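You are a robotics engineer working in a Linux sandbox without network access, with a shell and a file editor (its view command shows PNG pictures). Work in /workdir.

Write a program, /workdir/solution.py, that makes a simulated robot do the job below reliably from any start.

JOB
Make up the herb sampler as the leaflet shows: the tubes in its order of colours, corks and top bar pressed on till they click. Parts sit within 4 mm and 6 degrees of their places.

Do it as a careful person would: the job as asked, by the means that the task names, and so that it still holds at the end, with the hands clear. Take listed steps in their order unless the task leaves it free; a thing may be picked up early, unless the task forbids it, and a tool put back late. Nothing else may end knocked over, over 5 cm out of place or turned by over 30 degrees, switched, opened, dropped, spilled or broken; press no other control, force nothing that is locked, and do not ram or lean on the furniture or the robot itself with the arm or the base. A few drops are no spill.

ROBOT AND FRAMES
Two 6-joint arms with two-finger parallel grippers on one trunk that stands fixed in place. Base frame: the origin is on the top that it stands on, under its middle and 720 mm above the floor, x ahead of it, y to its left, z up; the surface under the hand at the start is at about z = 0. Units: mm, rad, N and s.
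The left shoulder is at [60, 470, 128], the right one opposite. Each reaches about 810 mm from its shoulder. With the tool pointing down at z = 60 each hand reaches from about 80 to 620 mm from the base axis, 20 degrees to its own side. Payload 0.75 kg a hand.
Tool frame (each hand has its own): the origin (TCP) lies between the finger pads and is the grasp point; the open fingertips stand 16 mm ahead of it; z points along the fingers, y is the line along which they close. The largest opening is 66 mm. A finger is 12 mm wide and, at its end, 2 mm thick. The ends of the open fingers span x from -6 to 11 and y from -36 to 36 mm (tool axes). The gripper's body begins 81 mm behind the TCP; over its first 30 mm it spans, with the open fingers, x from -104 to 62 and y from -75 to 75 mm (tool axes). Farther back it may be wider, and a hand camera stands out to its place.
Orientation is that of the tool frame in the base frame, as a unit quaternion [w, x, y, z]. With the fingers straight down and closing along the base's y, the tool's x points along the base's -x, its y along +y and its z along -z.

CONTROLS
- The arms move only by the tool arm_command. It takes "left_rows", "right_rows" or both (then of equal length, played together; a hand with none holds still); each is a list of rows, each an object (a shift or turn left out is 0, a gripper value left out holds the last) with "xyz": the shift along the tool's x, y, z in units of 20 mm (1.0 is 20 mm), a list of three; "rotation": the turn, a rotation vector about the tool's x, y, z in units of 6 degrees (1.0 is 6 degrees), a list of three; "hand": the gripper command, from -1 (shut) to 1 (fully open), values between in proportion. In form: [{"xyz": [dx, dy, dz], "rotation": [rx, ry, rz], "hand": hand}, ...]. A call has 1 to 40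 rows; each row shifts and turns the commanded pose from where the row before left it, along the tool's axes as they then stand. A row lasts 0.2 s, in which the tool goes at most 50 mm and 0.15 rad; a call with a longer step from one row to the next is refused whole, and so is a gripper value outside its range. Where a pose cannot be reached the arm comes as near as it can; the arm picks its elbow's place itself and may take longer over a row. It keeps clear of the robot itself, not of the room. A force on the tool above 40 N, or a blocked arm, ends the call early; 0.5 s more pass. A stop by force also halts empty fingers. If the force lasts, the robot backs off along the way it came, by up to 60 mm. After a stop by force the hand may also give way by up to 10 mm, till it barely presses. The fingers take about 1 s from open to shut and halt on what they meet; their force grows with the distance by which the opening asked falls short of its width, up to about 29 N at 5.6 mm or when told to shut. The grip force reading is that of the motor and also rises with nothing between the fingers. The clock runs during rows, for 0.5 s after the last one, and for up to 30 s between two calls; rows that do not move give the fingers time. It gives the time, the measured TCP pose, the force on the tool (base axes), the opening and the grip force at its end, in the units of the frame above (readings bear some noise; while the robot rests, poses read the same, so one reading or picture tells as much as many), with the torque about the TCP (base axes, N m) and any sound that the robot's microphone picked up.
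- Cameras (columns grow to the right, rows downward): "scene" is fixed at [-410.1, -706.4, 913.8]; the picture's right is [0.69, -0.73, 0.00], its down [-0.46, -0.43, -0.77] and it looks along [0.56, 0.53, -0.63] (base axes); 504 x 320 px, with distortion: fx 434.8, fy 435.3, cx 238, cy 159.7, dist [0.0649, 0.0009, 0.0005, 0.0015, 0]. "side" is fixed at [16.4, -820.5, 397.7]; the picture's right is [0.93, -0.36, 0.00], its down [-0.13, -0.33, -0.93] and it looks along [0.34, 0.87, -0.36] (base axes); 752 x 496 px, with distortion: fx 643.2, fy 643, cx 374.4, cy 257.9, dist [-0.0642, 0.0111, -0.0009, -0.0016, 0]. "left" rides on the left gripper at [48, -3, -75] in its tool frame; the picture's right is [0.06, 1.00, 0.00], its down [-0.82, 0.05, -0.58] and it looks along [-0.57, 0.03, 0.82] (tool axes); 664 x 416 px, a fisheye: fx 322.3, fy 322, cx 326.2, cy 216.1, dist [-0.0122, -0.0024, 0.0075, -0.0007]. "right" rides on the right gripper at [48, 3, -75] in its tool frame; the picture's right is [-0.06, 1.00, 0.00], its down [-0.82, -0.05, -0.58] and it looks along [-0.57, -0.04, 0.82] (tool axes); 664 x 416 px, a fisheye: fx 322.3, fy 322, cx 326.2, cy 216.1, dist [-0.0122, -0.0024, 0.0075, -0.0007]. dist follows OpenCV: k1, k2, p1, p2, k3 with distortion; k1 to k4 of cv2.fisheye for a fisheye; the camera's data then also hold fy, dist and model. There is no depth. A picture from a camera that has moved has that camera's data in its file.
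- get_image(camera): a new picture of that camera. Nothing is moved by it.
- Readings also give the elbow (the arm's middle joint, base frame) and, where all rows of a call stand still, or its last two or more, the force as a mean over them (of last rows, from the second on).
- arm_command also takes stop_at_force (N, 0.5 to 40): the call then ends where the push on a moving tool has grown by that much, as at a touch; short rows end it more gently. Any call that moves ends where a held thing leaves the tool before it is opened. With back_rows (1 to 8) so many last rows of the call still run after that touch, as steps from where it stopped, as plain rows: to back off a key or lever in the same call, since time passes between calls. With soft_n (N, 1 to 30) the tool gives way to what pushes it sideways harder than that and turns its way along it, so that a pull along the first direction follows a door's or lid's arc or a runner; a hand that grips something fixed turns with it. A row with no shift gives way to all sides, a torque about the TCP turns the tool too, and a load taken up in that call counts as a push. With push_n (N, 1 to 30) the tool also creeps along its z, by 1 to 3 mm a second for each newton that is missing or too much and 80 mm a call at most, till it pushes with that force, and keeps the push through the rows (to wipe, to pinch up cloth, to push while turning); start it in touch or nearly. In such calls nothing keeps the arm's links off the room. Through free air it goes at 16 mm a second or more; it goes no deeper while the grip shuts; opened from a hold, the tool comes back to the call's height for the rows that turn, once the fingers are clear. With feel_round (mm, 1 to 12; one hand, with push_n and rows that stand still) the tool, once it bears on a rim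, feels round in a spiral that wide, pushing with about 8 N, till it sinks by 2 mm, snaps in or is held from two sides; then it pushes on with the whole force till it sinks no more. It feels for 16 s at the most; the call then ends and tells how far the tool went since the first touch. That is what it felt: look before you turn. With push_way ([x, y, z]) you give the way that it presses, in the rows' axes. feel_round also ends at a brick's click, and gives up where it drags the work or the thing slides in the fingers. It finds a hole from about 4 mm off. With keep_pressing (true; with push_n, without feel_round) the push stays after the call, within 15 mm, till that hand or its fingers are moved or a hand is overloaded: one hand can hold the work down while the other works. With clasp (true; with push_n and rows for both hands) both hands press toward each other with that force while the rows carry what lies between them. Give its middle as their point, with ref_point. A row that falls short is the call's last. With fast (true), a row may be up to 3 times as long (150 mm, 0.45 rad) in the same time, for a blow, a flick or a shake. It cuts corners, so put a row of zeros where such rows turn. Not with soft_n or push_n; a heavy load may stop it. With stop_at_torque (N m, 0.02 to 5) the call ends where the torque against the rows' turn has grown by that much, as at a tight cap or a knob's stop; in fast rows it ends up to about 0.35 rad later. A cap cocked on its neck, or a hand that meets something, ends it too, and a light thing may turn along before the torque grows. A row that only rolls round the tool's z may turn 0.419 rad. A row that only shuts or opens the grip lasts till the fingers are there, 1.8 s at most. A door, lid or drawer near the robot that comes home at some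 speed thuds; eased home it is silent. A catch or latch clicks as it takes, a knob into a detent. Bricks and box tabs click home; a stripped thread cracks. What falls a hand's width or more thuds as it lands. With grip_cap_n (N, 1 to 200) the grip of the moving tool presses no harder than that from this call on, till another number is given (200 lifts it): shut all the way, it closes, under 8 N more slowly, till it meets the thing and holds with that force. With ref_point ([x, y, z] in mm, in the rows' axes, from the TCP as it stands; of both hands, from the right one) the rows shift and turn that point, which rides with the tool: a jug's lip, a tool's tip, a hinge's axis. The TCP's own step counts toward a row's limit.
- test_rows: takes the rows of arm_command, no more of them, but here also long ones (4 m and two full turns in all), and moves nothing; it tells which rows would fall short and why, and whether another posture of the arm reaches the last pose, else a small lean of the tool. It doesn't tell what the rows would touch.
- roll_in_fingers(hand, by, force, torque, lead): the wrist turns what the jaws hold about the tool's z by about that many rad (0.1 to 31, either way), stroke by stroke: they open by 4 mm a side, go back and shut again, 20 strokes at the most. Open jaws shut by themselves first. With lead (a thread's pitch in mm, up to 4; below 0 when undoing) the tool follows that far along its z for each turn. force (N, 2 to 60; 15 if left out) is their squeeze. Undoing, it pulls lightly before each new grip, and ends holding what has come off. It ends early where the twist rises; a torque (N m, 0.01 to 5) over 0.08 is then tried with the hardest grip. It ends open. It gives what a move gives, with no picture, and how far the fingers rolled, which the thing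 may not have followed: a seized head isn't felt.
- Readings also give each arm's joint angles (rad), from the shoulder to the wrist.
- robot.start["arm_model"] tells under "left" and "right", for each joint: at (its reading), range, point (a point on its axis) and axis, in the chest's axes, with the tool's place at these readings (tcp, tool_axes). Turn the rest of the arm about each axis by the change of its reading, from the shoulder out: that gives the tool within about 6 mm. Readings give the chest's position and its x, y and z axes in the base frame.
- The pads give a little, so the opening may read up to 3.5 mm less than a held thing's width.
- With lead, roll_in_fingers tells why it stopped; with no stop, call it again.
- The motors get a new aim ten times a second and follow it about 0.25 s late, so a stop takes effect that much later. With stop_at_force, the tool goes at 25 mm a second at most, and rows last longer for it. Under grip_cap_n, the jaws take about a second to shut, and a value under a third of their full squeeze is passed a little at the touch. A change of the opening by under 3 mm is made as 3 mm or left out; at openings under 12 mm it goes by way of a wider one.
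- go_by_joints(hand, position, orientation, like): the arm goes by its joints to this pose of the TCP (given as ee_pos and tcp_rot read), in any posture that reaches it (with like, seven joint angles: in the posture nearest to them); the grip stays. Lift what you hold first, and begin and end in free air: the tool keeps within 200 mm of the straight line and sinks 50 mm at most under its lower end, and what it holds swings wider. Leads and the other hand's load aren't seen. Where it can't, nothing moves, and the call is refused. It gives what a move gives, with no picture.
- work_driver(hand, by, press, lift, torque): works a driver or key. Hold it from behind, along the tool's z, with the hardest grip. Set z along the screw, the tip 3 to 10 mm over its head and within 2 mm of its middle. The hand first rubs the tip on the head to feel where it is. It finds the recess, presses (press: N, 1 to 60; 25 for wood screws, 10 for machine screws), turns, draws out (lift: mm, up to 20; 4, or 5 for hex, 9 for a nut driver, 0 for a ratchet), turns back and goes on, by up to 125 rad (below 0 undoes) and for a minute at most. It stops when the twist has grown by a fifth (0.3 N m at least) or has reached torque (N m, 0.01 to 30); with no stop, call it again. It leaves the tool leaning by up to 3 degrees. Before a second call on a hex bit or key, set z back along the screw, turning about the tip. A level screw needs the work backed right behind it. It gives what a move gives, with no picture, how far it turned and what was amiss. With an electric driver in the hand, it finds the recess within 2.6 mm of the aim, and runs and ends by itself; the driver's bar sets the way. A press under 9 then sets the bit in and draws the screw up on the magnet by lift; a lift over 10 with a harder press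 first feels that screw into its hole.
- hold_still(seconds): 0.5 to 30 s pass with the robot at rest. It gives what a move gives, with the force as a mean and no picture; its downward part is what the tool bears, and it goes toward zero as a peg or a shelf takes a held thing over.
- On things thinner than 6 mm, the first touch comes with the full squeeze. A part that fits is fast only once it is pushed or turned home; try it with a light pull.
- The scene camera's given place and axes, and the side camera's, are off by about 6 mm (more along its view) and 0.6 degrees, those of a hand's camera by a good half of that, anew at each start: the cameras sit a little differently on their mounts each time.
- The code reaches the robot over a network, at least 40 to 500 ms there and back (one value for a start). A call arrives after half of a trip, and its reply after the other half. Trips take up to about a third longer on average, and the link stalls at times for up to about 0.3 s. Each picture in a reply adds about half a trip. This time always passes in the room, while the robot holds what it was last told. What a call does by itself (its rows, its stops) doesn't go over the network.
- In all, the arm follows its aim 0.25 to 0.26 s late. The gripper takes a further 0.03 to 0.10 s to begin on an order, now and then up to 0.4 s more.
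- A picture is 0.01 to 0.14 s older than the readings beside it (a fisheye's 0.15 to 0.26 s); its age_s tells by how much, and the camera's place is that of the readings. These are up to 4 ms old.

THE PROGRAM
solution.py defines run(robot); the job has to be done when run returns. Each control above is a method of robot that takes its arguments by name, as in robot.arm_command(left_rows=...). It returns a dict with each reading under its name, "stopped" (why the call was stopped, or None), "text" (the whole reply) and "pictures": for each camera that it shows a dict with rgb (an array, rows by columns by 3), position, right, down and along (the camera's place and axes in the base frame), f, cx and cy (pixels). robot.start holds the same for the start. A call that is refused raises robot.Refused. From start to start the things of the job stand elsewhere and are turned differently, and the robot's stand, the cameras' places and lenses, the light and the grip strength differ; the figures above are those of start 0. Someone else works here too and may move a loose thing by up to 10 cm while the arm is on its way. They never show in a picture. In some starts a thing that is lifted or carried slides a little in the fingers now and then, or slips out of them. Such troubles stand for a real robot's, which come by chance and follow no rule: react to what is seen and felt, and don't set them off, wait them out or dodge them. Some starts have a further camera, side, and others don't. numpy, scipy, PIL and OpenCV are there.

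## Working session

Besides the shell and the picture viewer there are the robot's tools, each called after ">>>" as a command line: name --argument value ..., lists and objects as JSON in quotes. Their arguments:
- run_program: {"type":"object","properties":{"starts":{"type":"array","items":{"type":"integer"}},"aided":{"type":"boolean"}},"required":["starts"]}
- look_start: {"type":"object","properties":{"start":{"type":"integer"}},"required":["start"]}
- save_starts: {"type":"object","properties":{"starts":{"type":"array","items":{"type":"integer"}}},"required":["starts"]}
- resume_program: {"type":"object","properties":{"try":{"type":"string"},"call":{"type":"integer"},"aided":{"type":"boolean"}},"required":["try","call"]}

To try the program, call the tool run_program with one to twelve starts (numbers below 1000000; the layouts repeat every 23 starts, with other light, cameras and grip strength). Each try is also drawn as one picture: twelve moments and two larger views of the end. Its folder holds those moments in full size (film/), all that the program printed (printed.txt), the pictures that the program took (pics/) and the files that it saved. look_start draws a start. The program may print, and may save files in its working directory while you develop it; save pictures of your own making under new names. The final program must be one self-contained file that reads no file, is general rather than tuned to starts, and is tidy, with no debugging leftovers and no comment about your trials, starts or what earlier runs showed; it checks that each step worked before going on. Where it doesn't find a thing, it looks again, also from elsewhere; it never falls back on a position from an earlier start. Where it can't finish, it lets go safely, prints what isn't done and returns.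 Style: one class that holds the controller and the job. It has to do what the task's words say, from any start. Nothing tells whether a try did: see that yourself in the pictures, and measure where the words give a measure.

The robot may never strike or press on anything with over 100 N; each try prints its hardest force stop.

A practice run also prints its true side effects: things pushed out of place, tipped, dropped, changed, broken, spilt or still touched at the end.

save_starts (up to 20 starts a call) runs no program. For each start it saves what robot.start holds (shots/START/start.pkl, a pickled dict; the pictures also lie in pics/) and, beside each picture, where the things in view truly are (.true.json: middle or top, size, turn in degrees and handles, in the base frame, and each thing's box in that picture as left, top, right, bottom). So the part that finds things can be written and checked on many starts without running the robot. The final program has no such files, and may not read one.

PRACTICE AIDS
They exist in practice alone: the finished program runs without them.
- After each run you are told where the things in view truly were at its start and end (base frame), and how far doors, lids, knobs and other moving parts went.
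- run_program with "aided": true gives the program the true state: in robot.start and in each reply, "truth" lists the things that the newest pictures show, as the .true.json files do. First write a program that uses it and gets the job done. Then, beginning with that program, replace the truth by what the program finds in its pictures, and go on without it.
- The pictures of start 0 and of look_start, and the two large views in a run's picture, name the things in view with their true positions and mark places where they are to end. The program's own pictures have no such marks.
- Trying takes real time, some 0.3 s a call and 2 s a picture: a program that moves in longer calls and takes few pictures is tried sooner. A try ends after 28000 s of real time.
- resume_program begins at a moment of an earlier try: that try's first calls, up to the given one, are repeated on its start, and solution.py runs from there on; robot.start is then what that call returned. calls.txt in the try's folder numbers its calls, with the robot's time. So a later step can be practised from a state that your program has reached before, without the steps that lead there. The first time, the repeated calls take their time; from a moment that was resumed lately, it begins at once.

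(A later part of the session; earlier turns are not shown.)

>>> run_program --starts '[100,101,102,103,104,105,106,107,108,109,110,111]'

```text
start 100: the program ran to its end; ended at 925 s after 486 calls; force stops 0; side effects: none; picture: runs/030_start100/film.png
truly, at the start (base frame, mm): teak tube stand middle [317.0, 81.0, 73.0], turned -81.0 degrees; moringa tube middle [399.0, 424.0, 61.0], turned -95.0 degrees; roselle tube middle [339.0, 429.0, 61.0], turned -95.0 degrees; lemongrass tube middle [389.0, 308.0, 61.0], turned -95.0 degrees; blue pea tube middle [334.0, 372.0, 61.0], turned -95.0 degrees; turmeric tube middle [329.0, 314.0, 61.0], turned -95.0 degrees; basil tube middle [394.0, 366.0, 61.0], turned -95.0 degrees; cork middle [285.0, -147.0, 18.0], turned -142.0 degrees; cork middle [308.0, -203.0, 18.0], turned 89.0 degrees; cork middle [308.0, -259.0, 18.0], turned 89.0 degrees; cork middle [352.0, -163.0, 18.0], turned -3.0 degrees; cork middle [368.0, -204.0, 18.0], turned 89.0 degrees; cork middle [378.0, -314.0, 13.0], turned 178.0 degrees; top bar middle [432.0, 81.0, 8.0], turned 84.0 degrees; small parts board middle [338.0, -203.0, 3.0], turned -91.0 degrees; filling block middle [364.0, 369.0, 13.0], turned -95.0 degrees
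truly, at the end (base frame, mm): teak tube stand middle [316.0, 81.0, 73.0], turned -81.0 degrees; moringa tube middle [300.0, 185.0, 65.0], turned -154.0 degrees; roselle tube middle [307.0, 144.0, 65.0], turned -138.0 degrees; lemongrass tube middle [313.0, 102.0, 65.0], turned -90.0 degrees; blue pea tube middle [319.0, 61.0, 65.0], turned -142.0 degrees; turmeric tube middle [326.0, 19.0, 65.0], turned -130.0 degrees; basil tube middle [333.0, -22.0, 65.0], turned -143.0 degrees; cork middle [319.0, 61.0, 121.0], turned -128.0 degrees; cork middle [313.0, 102.0, 121.0], turned 95.0 degrees; cork middle [307.0, 144.0, 121.0], turned 145.0 degrees; cork middle [326.0, 19.0, 121.0], turned -42.0 degrees; cork middle [333.0, -22.0, 121.0], turned 117.0 degrees; cork middle [300.0, 185.0, 121.0], turned 2.0 degrees; top bar middle [316.0, 81.0, 142.0], turned 99.0 degrees; filling block middle [363.0, 369.0, 13.0], turned -95.0 degrees; tea towel middle [347.0, -429.0, 15.0], its own corners [[223.0, -391.0, 1.0], [210.0, -513.0, 1.0], [485.0, -526.0, 1.0], [499.0, -384.0, 1.0]], 44% lying open

start 101: the program ran to its end; ended at 749 s after 468 calls; force stops 0; side effects: none; picture: runs/030_start101/film.png
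truly, at the start (base frame, mm): teak tube stand middle [330.0, 68.0, 73.0], turned -81.0 degrees; moringa tube middle [338.0, 438.0, 61.0], turned -54.0 degrees; roselle tube middle [289.0, 403.0, 61.0], turned -54.0 degrees; lemongrass tube middle [405.0, 344.0, 61.0], turned -54.0 degrees; blue pea tube middle [323.0, 356.0, 61.0], turned -54.0 degrees; turmeric tube middle [356.0, 309.0, 61.0], turned -54.0 degrees; basil tube middle [371.0, 391.0, 61.0], turned -54.0 degrees; cork middle [285.0, -154.0, 18.0], turned 99.0 degrees; cork middle [322.0, -206.0, 18.0], turned 17.0 degrees; cork middle [323.0, -266.0, 18.0], turned 36.0 degrees; cork middle [344.0, -145.0, 18.0], turned 99.0 degrees; cork middle [372.0, -185.0, 18.0], turned 177.0 degrees; cork middle [374.0, -253.0, 18.0], turned 31.0 degrees; top bar middle [446.0, 51.0, 8.0], turned -90.0 degrees; small parts board middle [323.0, -205.0, 3.0], turned -81.0 degrees; filling block middle [347.0, 374.0, 13.0], turned -54.0 degrees
truly, at the end (base frame, mm): teak tube stand middle [330.0, 68.0, 73.0], turned -81.0 degrees; moringa tube middle [315.0, 172.0, 65.0], turned -114.0 degrees; roselle tube middle [320.0, 130.0, 65.0], turned -89.0 degrees; lemongrass tube middle [327.0, 89.0, 65.0], turned -100.0 degrees; blue pea tube middle [333.0, 48.0, 65.0], turned -96.0 degrees; turmeric tube middle [340.0, 5.0, 65.0], turned -91.0 degrees; basil tube middle [346.0, -36.0, 65.0], turned -121.0 degrees; cork middle [340.0, 5.0, 121.0], turned 98.0 degrees; cork middle [327.0, 89.0, 121.0], turned 18.0 degrees; cork middle [315.0, 172.0, 121.0], turned 66.0 degrees; cork middle [333.0, 48.0, 121.0], turned 59.0 degrees; cork middle [346.0, -36.0, 121.0], turned -156.0 degrees; cork middle [320.0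, 130.0, 121.0], turned 92.0 degrees; top bar middle [330.0, 68.0, 142.0], turned -81.0 degrees; filling block middle [346.0, 374.0, 13.0], turned -54.0 degrees; tea towel middle [347.0, -429.0, 15.0], its own corners [[223.0, -391.0, 1.0], [210.0, -513.0, 1.0], [485.0, -526.0, 1.0], [499.0, -384.0, 1.0]], 44% lying open

start 102: the program ran to its end; ended at 851 s after 473 calls; force stops 0; side effects: none; picture: runs/030_start102/film.png
truly, at the start (base frame, mm): teak tube stand middle [349.0, 16.0, 73.0], turned -95.0 degrees; moringa tube middle [353.0, 378.0, 61.0], turned -90.0 degrees; roselle tube middle [293.0, 379.0, 61.0], turned -90.0 degrees; lemongrass tube middle [353.0, 262.0, 61.0], turned -90.0 degrees; blue pea tube middle [293.0, 321.0, 61.0], turned -90.0 degrees; turmeric tube middle [293.0, 263.0, 61.0], turned -90.0 degrees; basil tube middle [353.0, 320.0, 61.0], turned -90.0 degrees; cork middle [277.0, -186.0, 13.0], turned -143.0 degrees; cork middle [311.0, -260.0, 18.0], turned 16.0 degrees; cork middle [336.0, -344.0, 18.0], turned 174.0 degrees; cork middle [368.0, -215.0, 18.0], turned 95.0 degrees; cork middle [389.0, -257.0, 18.0], turned 72.0 degrees; cork middle [271.0, -319.0, 12.0], turned 17.0 degrees; top bar middle [441.0, 144.0, 8.0], turned -92.0 degrees; filling block middle [323.0, 320.0, 13.0], turned -90.0 degrees; small parts board middle [343.0, -273.0, 3.0], turned -85.0 degrees
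truly, at the end (base frame, mm): teak tube stand middle [349.0, 15.0, 73.0], turned -95.0 degrees; moringa tube middle [358.0, 120.0, 65.0], turned -156.0 degrees; roselle tube middle [355.0, 79.0, 65.0], turned -134.0 degrees; lemongrass tube middle [352.0, 36.0, 65.0], turned -105.0 degrees; blue pea tube middle [347.0, -6.0, 65.0], turned -138.0 degrees; turmeric tube middle [343.0, -47.0, 65.0], turned -99.0 degrees; basil tube middle [339.0, -89.0, 65.0], turned -129.0 degrees; cork middle [358.0, 120.0, 121.0], turned -124.0 degrees; cork middle [339.0, -89.0, 121.0], turned 29.0 degrees; cork middle [355.0, 79.0, 121.0], turned -97.0 degrees; cork middle [347.0, -6.0, 121.0], turned 65.0 degrees; cork middle [343.0, -47.0, 121.0], turned 94.0 degrees; cork middle [352.0, 36.0, 121.0], turned 38.0 degrees; top bar middle [349.0, 15.0, 142.0], turned -95.0 degrees; filling block middle [323.0, 320.0, 13.0], turned -90.0 degrees; tea towel middle [347.0, -479.0, 15.0], its own corners [[223.0, -441.0, 1.0], [210.0, -563.0, 1.0], [485.0, -576.0, 1.0], [499.0, -434.0, 1.0]], 44% lying open

start 103: the program ran to its end; ended at 901 s after 501 calls; force stops 0; side effects: none; picture: runs/030_start103/film.png
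truly, at the start (base frame, mm): teak tube stand middle [273.0, 106.0, 73.0], turned 100.0 degrees; moringa tube middle [350.0, 465.0, 61.0], turned -89.0 degrees; roselle tube middle [290.0, 464.0, 61.0], turned -89.0 degrees; lemongrass tube middle [352.0, 349.0, 61.0], turned -89.0 degrees; blue pea tube middle [291.0, 406.0, 61.0], turned -89.0 degrees; turmeric tube middle [292.0, 348.0, 61.0], turned -89.0 degrees; basil tube middle [351.0, 407.0, 61.0], turned -89.0 degrees; cork middle [308.0, -144.0, 18.0], turned 90.0 degrees; cork middle [308.0, -200.0, 18.0], turned 90.0 degrees; cork middle [311.0, -297.0, 13.0], turned -17.0 degrees; cork middle [368.0, -144.0, 18.0], turned 90.0 degrees; cork middle [364.0, -209.0, 18.0], turned 135.0 degrees; cork middle [368.0, -256.0, 18.0], turned 90.0 degrees; top bar middle [449.0, -5.0, 8.0], turned 76.0 degrees; small parts board middle [338.0, -200.0, 3.0], turned -90.0 degrees; sampler leaflet middle [620.0, 76.0, 133.0], turned -92.0 degrees
truly, at the end (base frame, mm): teak tube stand middle [273.0, 106.0, 73.0], turned 100.0 degrees; moringa tube middle [291.0, 3.0, 65.0], turned -153.0 degrees; roselle tube middle [285.0, 44.0, 65.0], turned -144.0 degrees; lemongrass tube middle [277.0, 85.0, 65.0], turned -156.0 degrees; blue pea tube middle [270.0, 127.0, 65.0], turned -140.0 degrees; turmeric tube middle [262.0, 168.0, 65.0], turned -112.0 degrees; basil tube middle [254.0, 209.0, 65.0], turned -141.0 degrees; cork middle [285.0, 44.0, 121.0], turned 108.0 degrees; cork middle [291.0, 3.0, 121.0], turned 115.0 degrees; cork middle [254.0, 209.0, 121.0], turned -19.0 degrees; cork middle [277.0, 85.0, 121.0], turned 132.0 degrees; cork middle [270.0, 127.0, 121.0], turned 134.0 degrees; cork middle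 [262.0, 168.0, 121.0], turned 125.0 degrees; top bar middle [273.0, 106.0, 142.0], turned 100.0 degrees; filling block middle [321.0, 407.0, 13.0], turned -89.0 degrees; tea towel middle [347.0, -429.0, 15.0], its own corners [[223.0, -391.0, 1.0], [210.0, -513.0, 1.0], [485.0, -526.0, 1.0], [500.0, -384.0, 1.0]], 44% lying open

start 104: the program ran to its end; ended at 1203 s after 614 calls; force stops 0; side effects: none; picture: runs/030_start104/film.png
truly, at the start (base frame, mm): teak tube stand middle [306.0, 23.0, 73.0], turned 100.0 degrees; moringa tube middle [389.0, 408.0, 61.0], turned -82.0 degrees; roselle tube middle [329.0, 399.0, 61.0], turned -82.0 degrees; lemongrass tube middle [405.0, 293.0, 61.0], turned -82.0 degrees; blue pea tube middle [337.0, 342.0, 61.0], turned -82.0 degrees; turmeric tube middle [346.0, 285.0, 61.0], turned -82.0 degrees; basil tube middle [397.0, 351.0, 61.0], turned -82.0 degrees; cork middle [266.0, -176.0, 13.0], turned 93.0 degrees; cork middle [320.0, -259.0, 18.0], turned 172.0 degrees; cork middle [308.0, -306.0, 18.0], turned 90.0 degrees; cork middle [380.0, -173.0, 18.0], turned -12.0 degrees; cork middle [368.0, -250.0, 18.0], turned 90.0 degrees; cork middle [366.0, -350.0, 14.0], turned 0.0 degrees; top bar middle [456.0, -126.0, 8.0], turned -79.0 degrees; small parts board middle [338.0, -250.0, 3.0], turned -90.0 degrees; sampler leaflet middle [623.0, 30.0, 133.0], turned -90.0 degrees
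truly, at the end (base frame, mm): teak tube stand middle [306.0, 23.0, 73.0], turned 100.0 degrees; moringa tube middle [325.0, -81.0, 65.0], turned -136.0 degrees; roselle tube middle [317.0, -39.0, 65.0], turned -133.0 degrees; lemongrass tube middle [309.0, 2.0, 65.0], turned -104.0 degrees; blue pea tube middle [302.0, 44.0, 65.0], turned -122.0 degrees; turmeric tube middle [294.0, 84.0, 65.0], turned -99.0 degrees; basil tube middle [287.0, 126.0, 65.0], turned -143.0 degrees; cork middle [294.0, 84.0, 121.0], turned 125.0 degrees; cork middle [325.0, -81.0, 121.0], turned -157.0 degrees; cork middle [302.0, 44.0, 121.0], turned 128.0 degrees; cork middle [309.0, 2.0, 121.0], turned -28.0 degrees; cork middle [317.0, -39.0, 121.0], turned 109.0 degrees; cork middle [287.0, 126.0, 121.0], turned 95.0 degrees; top bar middle [306.0, 23.0, 142.0], turned -80.0 degrees; filling block middle [367.0, 346.0, 13.0], turned -82.0 degrees; tea towel middle [347.0, -479.0, 15.0], its own corners [[223.0, -441.0, 1.0], [210.0, -563.0, 1.0], [485.0, -576.0, 1.0], [500.0, -434.0, 1.0]], 44% lying open

start 105: the program ran to its end; ended at 785 s after 488 calls; force stops 0; side effects: none; picture: runs/030_start105/film.png
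truly, at the start (base frame, mm): teak tube stand middle [330.0, -3.0, 73.0], turned -89.0 degrees; moringa tube middle [403.0, 326.0, 61.0], turned -90.0 degrees; roselle tube middle [343.0, 326.0, 61.0], turned -90.0 degrees; lemongrass tube middle [404.0, 210.0, 61.0], turned -90.0 degrees; blue pea tube middle [344.0, 268.0, 61.0], turned -90.0 degrees; turmeric tube middle [344.0, 210.0, 61.0], turned -90.0 degrees; basil tube middle [404.0, 268.0, 61.0], turned -90.0 degrees; cork middle [322.0, -231.0, 18.0], turned -139.0 degrees; cork middle [269.0, -343.0, 12.0], turned -176.0 degrees; cork middle [319.0, -399.0, 13.0], turned -156.0 degrees; cork middle [368.0, -244.0, 18.0], turned 90.0 degrees; cork middle [368.0, -300.0, 18.0], turned 90.0 degrees; cork middle [368.0, -356.0, 18.0], turned 90.0 degrees; top bar middle [446.0, -15.0, 8.0], turned -97.0 degrees; filling block middle [374.0, 268.0, 13.0], turned -90.0 degrees; small parts board middle [338.0, -300.0, 3.0], turned -90.0 degrees
truly, at the end (base frame, mm): teak tube stand middle [330.0, -3.0, 73.0], turned -89.0 degrees; moringa tube middle [329.0, 102.0, 65.0], turned -141.0 degrees; roselle tube middle [329.0, 60.0, 65.0], turned -121.0 degrees; lemongrass tube middle [330.0, 18.0, 65.0], turned -111.0 degrees; blue pea tube middle [331.0, -24.0, 65.0], turned -127.0 degrees; turmeric tube middle [331.0, -66.0, 65.0], turned -90.0 degrees; basil tube middle [332.0, -108.0, 65.0], turned -133.0 degrees; cork middle [331.0, -66.0, 121.0], turned -110.0 degrees; cork middle [332.0, -108.0, 121.0], turned -147.0 degrees; cork middle [329.0, 102.0, 121.0], turned 63.0 degrees; cork middle [329.0, 60.0, 121.0], turned 114.0 degrees; cork middle [331.0, -24.0, 121.0], turned 122.0 degrees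; cork middle [330.0, 18.0, 121.0], turned 130.0 degrees; top bar middle [330.0, -3.0, 142.0], turned -89.0 degrees; small parts board middle [338.0, -300.0, 3.0], turned -90.0 degrees; filling block middle [374.0, 268.0, 13.0], turned -90.0 degrees

start 106: the program ran to its end; ended at 845 s after 482 calls; force stops 0; side effects: none; picture: runs/030_start106/film.png
truly, at the start (base frame, mm): teak tube stand middle [340.0, 37.0, 73.0], turned -92.0 degrees; moringa tube middle [361.0, 402.0, 61.0], turned -88.0 degrees; roselle tube middle [301.0, 399.0, 61.0], turned -88.0 degrees; lemongrass tube middle [366.0, 286.0, 61.0], turned -88.0 degrees; blue pea tube middle [303.0, 341.0, 61.0], turned -88.0 degrees; turmeric tube middle [306.0, 283.0, 61.0], turned -88.0 degrees; basil tube middle [363.0, 344.0, 61.0], turned -88.0 degrees; cork middle [296.0, -216.0, 18.0], turned 98.0 degrees; cork middle [293.0, -284.0, 18.0], turned -24.0 degrees; cork middle [312.0, -326.0, 18.0], turned 98.0 degrees; cork middle [355.0, -207.0, 18.0], turned 98.0 degrees; cork middle [383.0, -254.0, 18.0], turned 12.0 degrees; cork middle [371.0, -318.0, 18.0], turned 98.0 degrees; top bar middle [444.0, 98.0, 8.0], turned -83.0 degrees; filling block middle [333.0, 343.0, 13.0], turned -88.0 degrees; sampler leaflet middle [610.0, 34.0, 133.0], turned -92.0 degrees
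truly, at the end (base frame, mm): teak tube stand middle [311.0, 90.0, 73.0], turned -90.0 degrees; moringa tube middle [311.0, 195.0, 65.0], turned -150.0 degrees; roselle tube middle [311.0, 153.0, 65.0], turned -132.0 degrees; lemongrass tube middle [311.0, 111.0, 65.0], turned -117.0 degrees; blue pea tube middle [310.0, 69.0, 65.0], turned -135.0 degrees; turmeric tube middle [310.0, 27.0, 65.0], turned -111.0 degrees; basil tube middle [310.0, -15.0, 65.0], turned -125.0 degrees; cork middle [310.0, 27.0, 121.0], turned 111.0 degrees; cork middle [311.0, 111.0, 121.0], turned 58.0 degrees; cork middle [311.0, 195.0, 121.0], turned 81.0 degrees; cork middle [310.0, 69.0, 121.0], turned 133.0 degrees; cork middle [310.0, -15.0, 121.0], turned 38.0 degrees; cork middle [311.0, 153.0, 121.0], turned 116.0 degrees; top bar middle [311.0, 90.0, 142.0], turned -90.0 degrees; filling block middle [333.0, 343.0, 13.0], turned -88.0 degrees; tea towel middle [347.0, -479.0, 15.0], its own corners [[223.0, -441.0, 1.0], [210.0, -563.0, 1.0], [485.0, -576.0, 1.0], [499.0, -434.0, 1.0]], 44% lying open

start 107: the program ran to its end; ended at 2496 s after 1582 calls; force stops 1, the hardest at 47 N; side effects: none; picture: runs/030_start107/film.png
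truly, at the start (base frame, mm): teak tube stand middle [324.0, 59.0, 73.0], turned -85.0 degrees; moringa tube middle [368.0, 406.0, 61.0], turned -74.0 degrees; roselle tube middle [310.0, 389.0, 61.0], turned -74.0 degrees; lemongrass tube middle [400.0, 295.0, 61.0], turned -74.0 degrees; blue pea tube middle [326.0, 334.0, 61.0], turned -74.0 degrees; turmeric tube middle [343.0, 278.0, 61.0], turned -74.0 degrees; basil tube middle [384.0, 350.0, 61.0], turned -74.0 degrees; cork middle [290.0, -137.0, 13.0], turned 167.0 degrees; cork middle [291.0, -240.0, 18.0], turned 83.0 degrees; cork middle [315.0, -341.0, 12.0], turned -175.0 degrees; cork middle [341.0, -170.0, 18.0], turned -165.0 degrees; cork middle [351.0, -248.0, 18.0], turned 83.0 degrees; cork middle [385.0, -303.0, 13.0], turned 107.0 degrees; top bar middle [444.0, 54.0, 8.0], turned -86.0 degrees; filling block middle [355.0, 342.0, 13.0], turned -74.0 degrees; small parts board middle [321.0, -244.0, 3.0], turned -97.0 degrees
truly, at the end (base frame, mm): teak tube stand middle [324.0, 59.0, 73.0], turned -85.0 degrees; moringa tube middle [315.0, 163.0, 65.0], turned -133.0 degrees; roselle tube middle [319.0, 122.0, 65.0], turned -111.0 degrees; lemongrass tube middle [322.0, 80.0, 65.0], turned -93.0 degrees; blue pea tube middle [326.0, 38.0, 65.0], turned -109.0 degrees; turmeric tube middle [330.0, -4.0, 65.0], turned -52.0 degrees; basil tube middle [333.0, -46.0, 65.0], turned -109.0 degrees; cork middle [319.0, 122.0, 121.0], turned 9.0 degrees; cork middle [330.0, -4.0, 121.0], turned 87.0 degrees; cork middle [322.0, 80.0, 121.0], turned -5.0 degrees; cork middle [326.0, 38.0, 121.0], turned -161.0 degrees; cork middle [333.0, -46.0, 121.0], turned 111.0 degrees; cork middle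 [315.0, 163.0, 121.0], turned -145.0 degrees; top bar middle [324.0, 59.0, 142.0], turned -85.0 degrees; filling block middle [356.0, 342.0, 13.0], turned -74.0 degrees; tea towel middle [347.0, -479.0, 15.0], its own corners [[223.0, -441.0, 1.0], [210.0, -563.0, 1.0], [485.0, -576.0, 1.0], [499.0, -434.0, 1.0]], 44% lying open

start 108: the program ran to its end; ended at 849 s after 475 calls; force stops 1, the hardest at 40 N; side effects: none; picture: runs/030_start108/film.png
truly, at the start (base frame, mm): teak tube stand middle [286.0, -22.0, 73.0], turned -65.0 degrees; moringa tube middle [388.0, 319.0, 61.0], turned -105.0 degrees; roselle tube middle [330.0, 334.0, 61.0], turned -105.0 degrees; lemongrass tube middle [359.0, 207.0, 61.0], turned -105.0 degrees; blue pea tube middle [316.0, 278.0, 61.0], turned -105.0 degrees; turmeric tube middle [301.0, 222.0, 61.0], turned -105.0 degrees; basil tube middle [373.0, 263.0, 61.0], turned -105.0 degrees; cork middle [303.0, -214.0, 12.0], turned 95.0 degrees; cork middle [288.0, -317.0, 14.0], turned -105.0 degrees; cork middle [352.0, -351.0, 18.0], turned 168.0 degrees; cork middle [407.0, -247.0, 18.0], turned 83.0 degrees; cork middle [401.0, -302.0, 18.0], turned 83.0 degrees; cork middle [377.0, -391.0, 12.0], turned -91.0 degrees; top bar middle [439.0, 5.0, 8.0], turned -94.0 degrees; filling block middle [345.0, 270.0, 13.0], turned -105.0 degrees; small parts board middle [371.0, -299.0, 3.0], turned -97.0 degrees
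truly, at the end (base frame, mm): teak tube stand middle [286.0, -22.0, 73.0], turned -65.0 degrees; moringa tube middle [241.0, 73.0, 65.0], turned -145.0 degrees; roselle tube middle [260.0, 35.0, 65.0], turned -143.0 degrees; lemongrass tube middle [277.0, -3.0, 65.0], turned -113.0 degrees; blue pea tube middle [294.0, -41.0, 65.0], turned -133.0 degrees; turmeric tube middle [313.0, -78.0, 65.0], turned -154.0 degrees; basil tube middle [331.0, -117.0, 65.0], turned -152.0 degrees; cork middle [294.0, -41.0, 121.0], turned 134.0 degrees; cork middle [241.0, 73.0, 121.0], turned 59.0 degrees; cork middle [277.0, -3.0, 121.0], turned -114.0 degrees; cork middle [313.0, -78.0, 121.0], turned 120.0 degrees; cork middle [331.0, -117.0, 121.0], turned 143.0 degrees; cork middle [260.0, 35.0, 121.0], turned 42.0 degrees; top bar middle [286.0, -22.0, 142.0], turned -65.0 degrees; filling block middle [344.0, 271.0, 13.0], turned -105.0 degrees; small parts board middle [371.0, -298.0, 3.0], turned -97.0 degrees

start 109: the program ran to its end; ended at 1026 s after 589 calls; force stops 0; side effects: none; picture: runs/030_start109/film.png
truly, at the start (base frame, mm): teak tube stand middle [352.0, 26.0, 73.0], turned -102.0 degrees; moringa tube middle [354.0, 403.0, 61.0], turned -63.0 degrees; roselle tube middle [300.0, 376.0, 61.0], turned -63.0 degrees; lemongrass tube middle [406.0, 300.0, 61.0], turned -63.0 degrees; blue pea tube middle [327.0, 324.0, 61.0], turned -63.0 degrees; turmeric tube middle [353.0, 272.0, 61.0], turned -63.0 degrees; basil tube middle [380.0, 351.0, 61.0], turned -63.0 degrees; cork middle [308.0, -194.0, 18.0], turned 90.0 degrees; cork middle [320.0, -256.0, 18.0], turned 141.0 degrees; cork middle [298.0, -356.0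, 13.0], turned 2.0 degrees; cork middle [377.0, -145.0, 13.0], turned -18.0 degrees; cork middle [412.0, -225.0, 14.0], turned -78.0 degrees; cork middle [368.0, -306.0, 18.0], turned 90.0 degrees; top bar middle [463.0, -135.0, 8.0], turned -87.0 degrees; small parts board middle [338.0, -250.0, 3.0], turned -90.0 degrees; filling block middle [353.0, 338.0, 13.0], turned -63.0 degrees
truly, at the end (base frame, mm): teak tube stand middle [352.0, 26.0, 73.0], turned -102.0 degrees; moringa tube middle [374.0, 129.0, 65.0], turned -137.0 degrees; roselle tube middle [365.0, 88.0, 65.0], turned -113.0 degrees; lemongrass tube middle [356.0, 47.0, 65.0], turned -95.0 degrees; blue pea tube middle [348.0, 5.0, 65.0], turned -121.0 degrees; turmeric tube middle [339.0, -36.0, 65.0], turned -100.0 degrees; basil tube middle [330.0, -77.0, 65.0], turned -127.0 degrees; cork middle [348.0, 5.0, 121.0], turned 105.0 degrees; cork middle [339.0, -36.0, 121.0], turned 165.0 degrees; cork middle [374.0, 129.0, 121.0], turned -54.0 degrees; cork middle [356.0, 47.0, 121.0], turned 40.0 degrees; cork middle [365.0, 88.0, 121.0], turned -47.0 degrees; cork middle [330.0, -77.0, 121.0], turned 111.0 degrees; top bar middle [352.0, 26.0, 142.0], turned -102.0 degrees; filling block middle [353.0, 338.0, 13.0], turned -63.0 degrees; tea towel middle [347.0, -479.0, 15.0], its own corners [[223.0, -441.0, 1.0], [210.0, -563.0, 1.0], [485.0, -576.0, 1.0], [499.0, -434.0, 1.0]], 44% lying open

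start 110: the program ran to its end; ended at 1174 s after 531 calls; force stops 0; side effects: none; picture: runs/030_start110/film.png
truly, at the start (base frame, mm): teak tube stand middle [283.0, 67.0, 73.0], turned -104.0 degrees; moringa tube middle [378.0, 392.0, 61.0], turned -94.0 degrees; roselle tube middle [318.0, 396.0, 61.0], turned -94.0 degrees; lemongrass tube middle [370.0, 276.0, 61.0], turned -94.0 degrees; blue pea tube middle [314.0, 338.0, 61.0], turned -94.0 degrees; turmeric tube middle [310.0, 280.0, 61.0], turned -94.0 degrees; basil tube middle [374.0, 334.0, 61.0], turned -94.0 degrees; cork middle [294.0, -207.0, 18.0], turned 23.0 degrees; cork middle [310.0, -255.0, 18.0], turned 87.0 degrees; cork middle [255.0, -318.0, 13.0], turned -89.0 degrees; cork middle [372.0, -202.0, 18.0], turned 87.0 degrees; cork middle [386.0, -244.0, 18.0], turned 5.0 degrees; cork middle [410.0, -353.0, 13.0], turned -131.0 degrees; top bar middle [443.0, 14.0, 8.0], turned -88.0 degrees; small parts board middle [340.0, -256.0, 3.0], turned -93.0 degrees; filling block middle [344.0, 336.0, 13.0], turned -94.0 degrees
truly, at the end (base frame, mm): teak tube stand middle [283.0, 67.0, 73.0], turned -104.0 degrees; moringa tube middle [308.0, 169.0, 65.0], turned -169.0 degrees; roselle tube middle [297.0, 128.0, 65.0], turned -152.0 degrees; lemongrass tube middle [288.0, 87.0, 65.0], turned -106.0 degrees; blue pea tube middle [277.0, 46.0, 65.0], turned -156.0 degrees; turmeric tube middle [267.0, 6.0, 65.0], turned -130.0 degrees; basil tube middle [257.0, -35.0, 65.0], turned -145.0 degrees; cork middle [267.0, 6.0, 121.0], turned 21.0 degrees; cork middle [288.0, 87.0, 121.0], turned 124.0 degrees; cork middle [297.0, 128.0, 121.0], turned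 -89.0 degrees; cork middle [277.0, 46.0, 121.0], turned 64.0 degrees; cork middle [257.0, -35.0, 121.0], turned 32.0 degrees; cork middle [308.0, 169.0, 121.0], turned 128.0 degrees; top bar middle [283.0, 67.0, 142.0], turned -104.0 degrees; filling block middle [342.0, 336.0, 13.0], turned -94.0 degrees; tea towel middle [347.0, -479.0, 15.0], its own corners [[223.0, -441.0, 1.0], [210.0, -563.0, 1.0], [485.0, -576.0, 1.0], [500.0, -434.0, 1.0]], 44% lying open

start 111: the program ran to its end; ended at 859 s after 496 calls; force stops 0; side effects: none; picture: runs/030_start111/film.png
truly, at the start (base frame, mm): teak tube stand middle [327.0, 44.0, 73.0], turned -94.0 degrees; moringa tube middle [368.0, 373.0, 61.0], turned -90.0 degrees; roselle tube middle [308.0, 373.0, 61.0], turned -90.0 degrees; lemongrass tube middle [368.0, 257.0, 61.0], turned -90.0 degrees; blue pea tube middle [308.0, 315.0, 61.0], turned -90.0 degrees; turmeric tube middle [308.0, 257.0, 61.0], turned -90.0 degrees; basil tube middle [368.0, 315.0, 61.0], turned -90.0 degrees; cork middle [287.0, -147.0, 12.0], turned 84.0 degrees; cork middle [303.0, -265.0, 18.0], turned 99.0 degrees; cork middle [269.0, -345.0, 13.0], turned -70.0 degrees; cork middle [366.0, -195.0, 18.0], turned -34.0 degrees; cork middle [362.0, -255.0, 18.0], turned 99.0 degrees; cork middle [424.0, -342.0, 13.0], turned 54.0 degrees; top bar middle [443.0, 130.0, 8.0], turned -87.0 degrees; small parts board middle [332.0, -260.0, 3.0], turned -81.0 degrees; filling block middle [338.0, 315.0, 13.0], turned -90.0 degrees
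truly, at the end (base frame, mm): teak tube stand middle [327.0, 44.0, 73.0], turned -94.0 degrees; moringa tube middle [334.0, 148.0, 65.0], turned -152.0 degrees; roselle tube middle [331.0, 107.0, 65.0], turned -134.0 degrees; lemongrass tube middle [328.0, 65.0, 65.0], turned -120.0 degrees; blue pea tube middle [325.0, 23.0, 65.0], turned -137.0 degrees; turmeric tube middle [322.0, -19.0, 65.0], turned -99.0 degrees; basil tube middle [320.0, -60.0, 65.0], turned -128.0 degrees; cork middle [325.0, 23.0, 121.0], turned 25.0 degrees; cork middle [328.0, 65.0, 121.0], turned 130.0 degrees; cork middle [334.0, 148.0, 121.0], turned 26.0 degrees; cork middle [322.0, -19.0, 121.0], turned -21.0 degrees; cork middle [320.0, -60.0, 121.0], turned 119.0 degrees; cork middle [331.0, 107.0, 121.0], turned 160.0 degrees; top bar middle [327.0, 44.0, 142.0], turned -94.0 degrees; filling block middle [338.0, 315.0, 13.0], turned -90.0 degrees; tea towel middle [347.0, -479.0, 15.0], its own corners [[223.0, -441.0, 1.0], [210.0, -563.0, 1.0], [485.0, -576.0, 1.0], [499.0, -434.0, 1.0]], 44% lying open
```

```bash
cd /workdir/dev; cat lg.sh; for s in 100 101 102 103 104 105 106 107 108 109 110 111; do echo "== $s snaps $(grep -c 'snap' ../runs/030_start$s/log.txt)"; grep -E "TROUBLE|STOPPED|REFUSED|thud" ../runs/030_start$s/log.txt | cut -c1-170 | head -30; done
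```

```text
#!/bin/bash
# lg.sh run 'start pattern' [lines] : the log from the first match on, without the small stuff
awk "/$2/{p=1} p" /workdir/runs/$1/log.txt | grep -vE "${4:-track v[0-9]* .-?0\.[0-9], -?0\.[0-9], -?0\.[0-9]\]|^ |^Trace|^$}" | sed -E 's/^\[([0-9]*) [0-9]*s\] +/\1 /' | cut -c1-150 | head -${3:-60}
== 100 snaps 7
== 101 snaps 7
== 102 snaps 7
== 103 snaps 7
[104 184s] STOPPED arm_command stopped in row 5 (left hand): the held thing left the tool; the commanded pose is now the measured one
[104 184s] TROUBLE in take tube([358.8, 344.7, 56.7] t0) plan(L [-23, 10, 0] c0) : the tube has slipped out of the fingers
== 104 snaps 7
[371 682s] TROUBLE in take cork([275.0, -300.0, 11.4] t0) plan(R [8, 26, 0] c8) : the cork has moved
[376 702s] TROUBLE in take cork([274.3, -298.1, 16.0] t48) plan(R [14, 34, 0] c6) : the cork has moved
[450 847s] TROUBLE in insert R [63.0, 0.0, 109.0] : the stand is not where it was
== 105 snaps 7
[217 347s] TROUBLE in take cork([316.8, -229.3, 14.6] t0) plan(R [28, 10, 0] c6) : the cork is not where it was
[361 564s] TROUBLE in take cork([365.9, -241.3, 19.0] t48) plan(R [10, 34, 0] c6) : the cork has moved
== 106 snaps 7
== 107 snaps 7
[332 525s] TROUBLE in insert R [-21.0, 0.0, 109.0] : the cork does not go in
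[492 776s] TROUBLE in insert R [-63.0, 0.0, 109.0] : the cork does not go in
[621 965s] TROUBLE in insert R [-63.0, 0.0, 109.0] : the cork does not go in
[745 1144s] TROUBLE in insert R [-63.0, 0.0, 109.0] : the cork does not go in
[874 1336s] TROUBLE in insert R [-63.0, 0.0, 109.0] : the cork does not go in
[879 1342s] TROUBLE in take cork([185.0, -60.0, 11.4] t0) plan(R [133, 18, 0] c13) : the cork has moved
[1015 1539s] STOPPED arm_command stopped in row 5 (right hand): the force on the tool passed its limit at 47 N (the readings are from after the stop); the commanded pose 
[1015 1539s] TROUBLE in set_down R [1296] : stopped in row 5 (right hand): the force on the tool passed its limit at 47 N (the readings are from after the stop); the comm
[1139 1721s] TROUBLE in insert R [-63.0, 0.0, 109.0] : the cork does not go in
[1355 2067s] TROUBLE in insert R [21.0, 0.0, 109.0] : the cork does not go in
== 108 snaps 7
[139 250s] TROUBLE in insert L [-105.0, 0.0, 10.0] : the stand is not where it was
[470 841s] STOPPED arm_command stopped in row 4 (left hand): the force on the tool passed its limit at 40 N (the readings are from after the stop); the commanded pose is 
[470 841s] TROUBLE in thumb top bar 0 : stopped in row 4 (left hand): the force on the tool passed its limit at 40 N (the readings are from after the stop); the commanded
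== 109 snaps 7
== 110 snaps 7
[351 742s] TROUBLE in take cork([200.0, -120.0, 13.8] t92) plan(R [90, 50, 0] c27) : the cork has moved
[356 753s] TROUBLE in take cork([202.2, -121.6, 15.7] t3) plan(R [98, 18, 0] c4) : the cork is not where it was
== 111 snaps 7
```

```bash
cd /workdir/dev; ./lg.sh 030_start107 'put cork' 150 'XXXX' | cut -c1-130
```

```text
202 > put cork 4
202 > take cork([342.5, -173.2, 9.7] t1) plan(R [46, 18, 0] c7)
206 locate v206 cork([345.9, -166.7, 13.8] t1) -> True
208 opening 0 23.8 33.4
210 carry R [24] 30 0.48 -> 22
210 > insert R [-21.0, 0.0, 109.0]
212 track v212 [-0.0, 0.2, -0.2][-0.0, 0.0, -0.1] fit(32 0.91)
212 load v212 R True [-0.3, -2.7, -2.2][0.0, -0.5, 0.0]
215 track v215 [0.0, 0.1, -0.1][-0.0, 0.0, -0.0] fit(27 0.93)
215 load v215 R True [-0.3, -0.6, 0.3][0.3, -0.9, -0.1]
216 ease [0.3, 0.2, -5.4, 0.3] -> [-0.7, -0.2, -1.2, 0.2]
217 ease [-0.7, -0.2, -1.2, 0.2] -> [0.2, -0.9, 1.1, -0.9]
218 ease [0.2, -0.9, 1.1, -0.9] -> [0.5, -0.1, 1.4, -0.5]
219 ease [0.5, -0.1, -7.6, -0.5] -> [-0.8, 0.4, -5.4, 0.9]
220 wring [1.1, 0.5, -0.2, -0.7]
221 ease [-1.9, -0.1, -2.0, 1.5] -> [-0.9, 0.1, -1.9, 0.9]
222 ease [-0.9, 0.1, -2.0, 0.9] -> [0.1, -0.4, -1.8, -0.9]
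223 ease [0.1, -0.4, -2.0, -0.9] -> [0.1, -0.4, -2.0, -0.9]
224 ease [0.1, -0.4, -2.0, -0.9] -> [0.1, -0.4, -1.9, -0.2]
225 ease [0.1, -0.4, -2.0, -0.2] -> [0.2, -0.4, -1.9, -0.2]
228 track v228 [0.0, 0.1, -0.1][0.0, 0.0, -0.0] fit(30 0.83)
228 load v228 R True [0.0, -0.1, -0.4][0.5, 0.4, -0.2]
231 track v231 [-0.0, -0.0, 0.0][-0.0, -0.0, -0.0] fit(27 0.87)
231 load v231 R True [0.2, -0.1, -0.2][0.3, 0.3, -0.1]
232 ease [1.4, -1.4, -0.1, 0.2] -> [1.0, -0.6, -0.5, 0.2]
233 ease [1.0, -0.6, -0.5, 0.2] -> [-1.9, 1.0, -0.5, 0.2]
234 ease [-1.9, 1.0, -0.5, 0.2] -> [-0.1, -0.5, -0.6, -0.6]
235 ease [-0.1, -0.5, -9.6, -0.6] -> [0.5, -0.2, -5.6, -0.5]
236 wring [0.3, 1.7, 0.2, -1.1]
237 ease [0.2, -2.0, -2.0, 0.5] -> [0.6, -0.3, -1.6, -0.3]
238 ease [0.6, -0.3, -2.0, -0.3] -> [0.7, 0.1, -2.1, -0.3]
239 wring [0.7, 0.1, 0.2, -0.6]
240 ease [0.0, 0.0, -2.0, 0.4] -> [-0.1, -0.4, -2.0, -0.6]
241 wring [0.4, 0.5, -0.2, -1.3]
242 ease [-0.5, -0.9, -2.0, 0.7] -> [0.7, -1.2, -2.0, -0.6]
243 wring [-0.2, -0.2, -0.0, -0.2]
244 ease [0.9, -1.0, -2.0, -0.4] -> [0.5, -0.3, -1.7, -1.1]
247 track v247 [-0.0, 0.0, 0.0][0.0, -0.0, -0.0] fit(31 0.82)
247 load v247 R True [0.2, -0.1, -0.4][0.3, -0.1, -0.1]
250 track v250 [0.0, -0.1, -0.0][-0.0, -0.0, -0.0] fit(28 0.76)
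250 load v250 R True [-0.1, -0.0, 0.2][0.2, -0.2, -0.1]
251 ease [0.8, 0.2, -4.5, 0.1] -> [-0.7, 0.0, 0.2, -0.5]
252 ease [-0.7, 0.0, 0.2, -0.5] -> [-0.7, 0.1, 0.4, -0.0]
253 ease [-0.7, 0.1, 0.4, -0.0] -> [-0.6, 0.2, 0.6, 0.1]
254 ease [-0.6, 0.2, 0.6, 0.1] -> [0.0, 0.3, 0.7, 0.1]
255 ease [0.0, 0.3, -8.3, 0.1] -> [-0.0, -1.1, -5.8, 0.2]
256 wring [-0.7, 1.7, -0.5, -0.7]
257 ease [0.7, -2.7, -2.0, 0.9] -> [1.5, -0.4, -2.0, 0.3]
258 wring [0.4, 0.7, -0.1, 0.1]
259 ease [1.2, -1.1, -2.0, 0.2] -> [1.1, 0.1, -2.1, -0.6]
260 wring [0.8, -0.5, 0.2, -0.5]
261 ease [0.2, 0.6, -2.0, -0.1] -> [0.2, 0.5, -2.0, -0.5]
262 wring [0.5, 0.5, -0.1, -0.4]
263 ease [-0.3, -0.0, -2.0, -0.1] -> [-0.3, 0.1, -2.0, -0.3]
264 ease [-0.3, 0.1, -2.0, -0.3] -> [-0.3, 0.1, -2.0, -0.3]
267 track v267 [0.2, 0.1, 0.0][0.0, -0.0, -0.0] fit(30 0.75)
267 load v267 R True [-0.2, -0.1, 0.2][0.2, -0.6, -0.1]
270 track v270 [0.0, -0.1, -0.0][-0.0, -0.0, -0.0] fit(33 0.80)
270 load v270 R True [0.1, -0.1, -0.1][0.1, 0.3, -0.0]
271 ease [-0.2, -2.2, -5.6, -0.7] -> [-0.6, -0.5, -2.1, 0.3]
272 ease [-0.6, -0.5, -2.1, 0.3] -> [0.1, 0.8, -0.0, 0.2]
273 ease [0.1, 0.8, -0.0, 0.2] -> [0.2, 0.9, 1.7, 0.2]
274 ease [0.2, 0.9, 1.7, 0.2] -> [-0.0, -0.1, 1.4, 0.2]
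275 ease [-0.0, -0.1, -7.6, 0.2] -> [0.4, -1.6, -5.7, 0.3]
276 wring [-1.0, -1.2, -0.6, 0.3]
277 ease [1.4, -0.4, -2.0, 0.0] -> [0.3, -0.2, -2.5, -0.2]
278 wring [0.3, 1.9, -0.2, -0.4]
279 ease [0.0, -2.1, -2.0, 0.2] -> [0.9, -0.9, -2.0, -0.6]
280 ease [0.9, -0.9, -2.0, -0.6] -> [0.6, -0.7, -2.1, -0.7]
281 wring [0.5, -2.1, 0.1, -1.6]
282 ease [0.1, 1.4, -2.0, 0.9] -> [-0.6, -0.3, -2.0, 0.3]
283 ease [-0.6, -0.3, -2.0, 0.3] -> [-0.5, -0.3, -2.0, -0.3]
284 wring [-0.7, -0.5, -0.2, 0.8]
287 track v287 [-0.1, -0.0, -0.0][-0.0, -0.0, -0.0] fit(34 0.89)
287 load v287 R True [0.1, -0.1, -0.3][0.3, 0.2, -0.1]
290 track v290 [0.2, 0.0, 0.0][0.0, -0.0, 0.0] fit(29 0.76)
290 load v290 R True [-0.0, -0.1, -0.1][0.1, -0.2, -0.0]
291 ease [-1.2, 0.7, -2.9, 0.0] -> [-0.9, 0.3, -2.9, 0.0]
292 ease [-0.9, 0.3, -2.9, 0.0] -> [-1.1, 0.1, -2.0, 0.0]
293 ease [-1.1, 0.1, -2.0, 0.0] -> [0.8, 0.7, 0.3, 0.0]
294 ease [0.8, 0.7, 0.3, 0.0] -> [0.6, 0.6, 3.1, -0.2]
295 ease [0.6, 0.6, 3.1, -0.2] -> [0.8, -0.7, 0.5, -0.3]
296 ease [0.8, -0.7, 0.5, -0.3] -> [0.8, -0.6, -0.5, -0.0]
297 ease [0.8, -0.6, -9.5, -0.0] -> [0.1, 0.3, -5.6, 0.1]
298 wring [0.6, 1.2, 0.2, -1.3]
299 ease [-0.6, -0.9, -2.0, 1.4] -> [0.3, -0.8, -1.9, -1.2]
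300 ease [0.3, -0.8, -2.0, -1.2] -> [-0.0, -0.6, -1.9, -0.9]
301 ease [-0.0, -0.6, -2.0, -0.9] -> [-0.4, 0.1, -1.9, 0.2]
302 ease [-0.4, 0.1, -2.0, 0.2] -> [-0.4, 0.1, -2.0, 0.2]
303 ease [-0.4, 0.1, -2.0, 0.2] -> [-0.2, 0.0, -1.9, 0.2]
306 track v306 [-0.0, -0.0, 0.0][0.0, -0.0, 0.0] fit(30 0.81)
306 load v306 R True [0.1, 0.0, -0.2][0.1, 0.2, -0.0]
309 track v309 [0.1, -0.0, 0.0][0.0, -0.0, 0.0] fit(28 0.88)
309 load v309 R True [-0.1, -0.1, 0.1][0.1, -0.0, -0.0]
310 ease [2.7, 0.9, -0.9, -0.3] -> [0.8, 0.9, -2.3, -0.6]
311 ease [0.8, 0.9, -2.3, -0.6] -> [-0.9, -1.4, -3.3, 0.1]
312 ease [-0.9, -1.4, -3.3, 0.1] -> [-0.3, 0.6, -0.0, 0.3]
313 ease [-0.3, 0.6, -0.0, 0.3] -> [-0.2, 1.0, 1.3, 0.2]
314 ease [-0.2, 1.0, 1.3, 0.2] -> [-0.3, -0.5, -2.5, -0.0]
315 ease [-0.3, -0.5, -2.5, -0.0] -> [-0.6, -1.2, -0.2, 0.5]
316 ease [-0.6, -1.2, -9.2, 0.5] -> [0.1, -0.1, -5.9, -0.3]
317 wring [0.8, 0.1, -0.6, -0.0]
318 ease [-0.7, -0.2, -2.0, -0.2] -> [-0.6, -0.2, -1.9, -0.2]
319 ease [-0.6, -0.2, -2.0, -0.2] -> [0.7, -0.6, -1.7, 0.0]
320 ease [0.7, -0.6, -2.0, 0.0] -> [-0.5, 0.0, -2.0, -0.1]
321 ease [-0.5, 0.0, -2.0, -0.1] -> [-0.3, 0.1, -2.0, -0.2]
322 ease [-0.3, 0.1, -2.0, -0.2] -> [-0.3, 0.2, -1.9, -0.2]
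323 > put_aside R
323 > set_down R [1296]
324 carry R [1296] 36.00 0.95 -> 651
326 load v326 R True [-0.2, 0.1, 0.1][-0.2, 0.1, 0.1]
331 opening 36.20 36.2 0.1
332 TROUBLE in insert R [-21.0, 0.0, 109.0] : the cork does not go in
332 > recover 
334 > put cork 4
334 > take cork([185.0, -90.0, 11.4] t0) plan(L [-77, 10, 0] c8)
338 locate v338 cork([184.4, -88.3, 9.5] t1) -> True
340 opening 0 25.2 33.3
342 carry L [24] 30 0.48 -> 13
342 > insert L [-21.0, 0.0, 109.0]
344 track v344 [-0.3, -0.1, -0.0][-0.0, 0.0, 0.0] fit(43 0.93)
344 load v344 L True [1.6, -0.0, -1.9][0.1, 3.1, -0.0]
347 track v347 [-0.0, 0.1, -0.0][-0.0, 0.0, 0.0] fit(35 0.90)
347 load v347 L True [0.5, -0.1, -0.6][-0.0, 0.7, 0.0]
348 ease [0.7, -0.3, -3.0, 0.3] -> [0.3, -0.2, -0.5, -0.5]
349 ease [0.3, -0.2, -9.5, -0.5] -> [-0.2, 0.4, -2.8, -0.6]
350 wring [-0.5, 0.8, -3.5, -0.8]
351 ease [0.3, -0.4, -5.7, 0.2] -> [-0.1, 0.0, -2.9, 0.1]
353 opening 38.20 38.3 0.1
354 > inspect cork 4
356 track v356 [-0.1, -0.0, 0.0][-0.0, 0.0, 0.0] fit(63 0.97)
356 measure v356 cork 4 [0.0, 0.1, 1.2][1.5, 1.1, -0.0]
356 > thumb cork 4 0.16
359 track v359 [0.0, 0.0, -0.0][-0.0, 0.0, 0.0] fit(52 0.91)
360 ease [0.9, -0.1, -7.3, 0.0] -> [0.6, 1.2, -2.0, -0.1]
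361 ease [0.6, 1.2, -2.0, -0.1] -> [-1.1, 0.2, 0.4, -0.2]
362 ease [-1.1, 0.2, -8.6, -0.2] -> [0.8, -0.2, -3.1, -0.2]
362 touch [-20.8, 0.8, 134.0] lean 9
363 pressed [-0.7, 0.1, -0.4] [-5.0, -0.1, 7.1]
364 pressed [-0.5, -1.2, -0.5] [8.4, 0.4, 17.6]
365 pressed [-0.5, -1.2, -0.8] [10.3, 0.1, 22.5]
366 SOUND heard: snap
366 pressed [-1.9, -1.7, -1.8] [-5.7, 0.7, 18.1]
367 pressed [-0.5, 2.6, -0.9] [4.2, -0.6, -1.2]
368 CHECKPOINT 368 368
368 > put cork 5
368 > take cork([293.2, -243.6, 11.0] t0) plan(R [44, 10, 0] c6)
372 locate v372 cork([295.8, -239.1, 11.1] t0) -> True
374 opening 0 23.8 32.8
376 carry R [24] 30 0.48 -> 22
```

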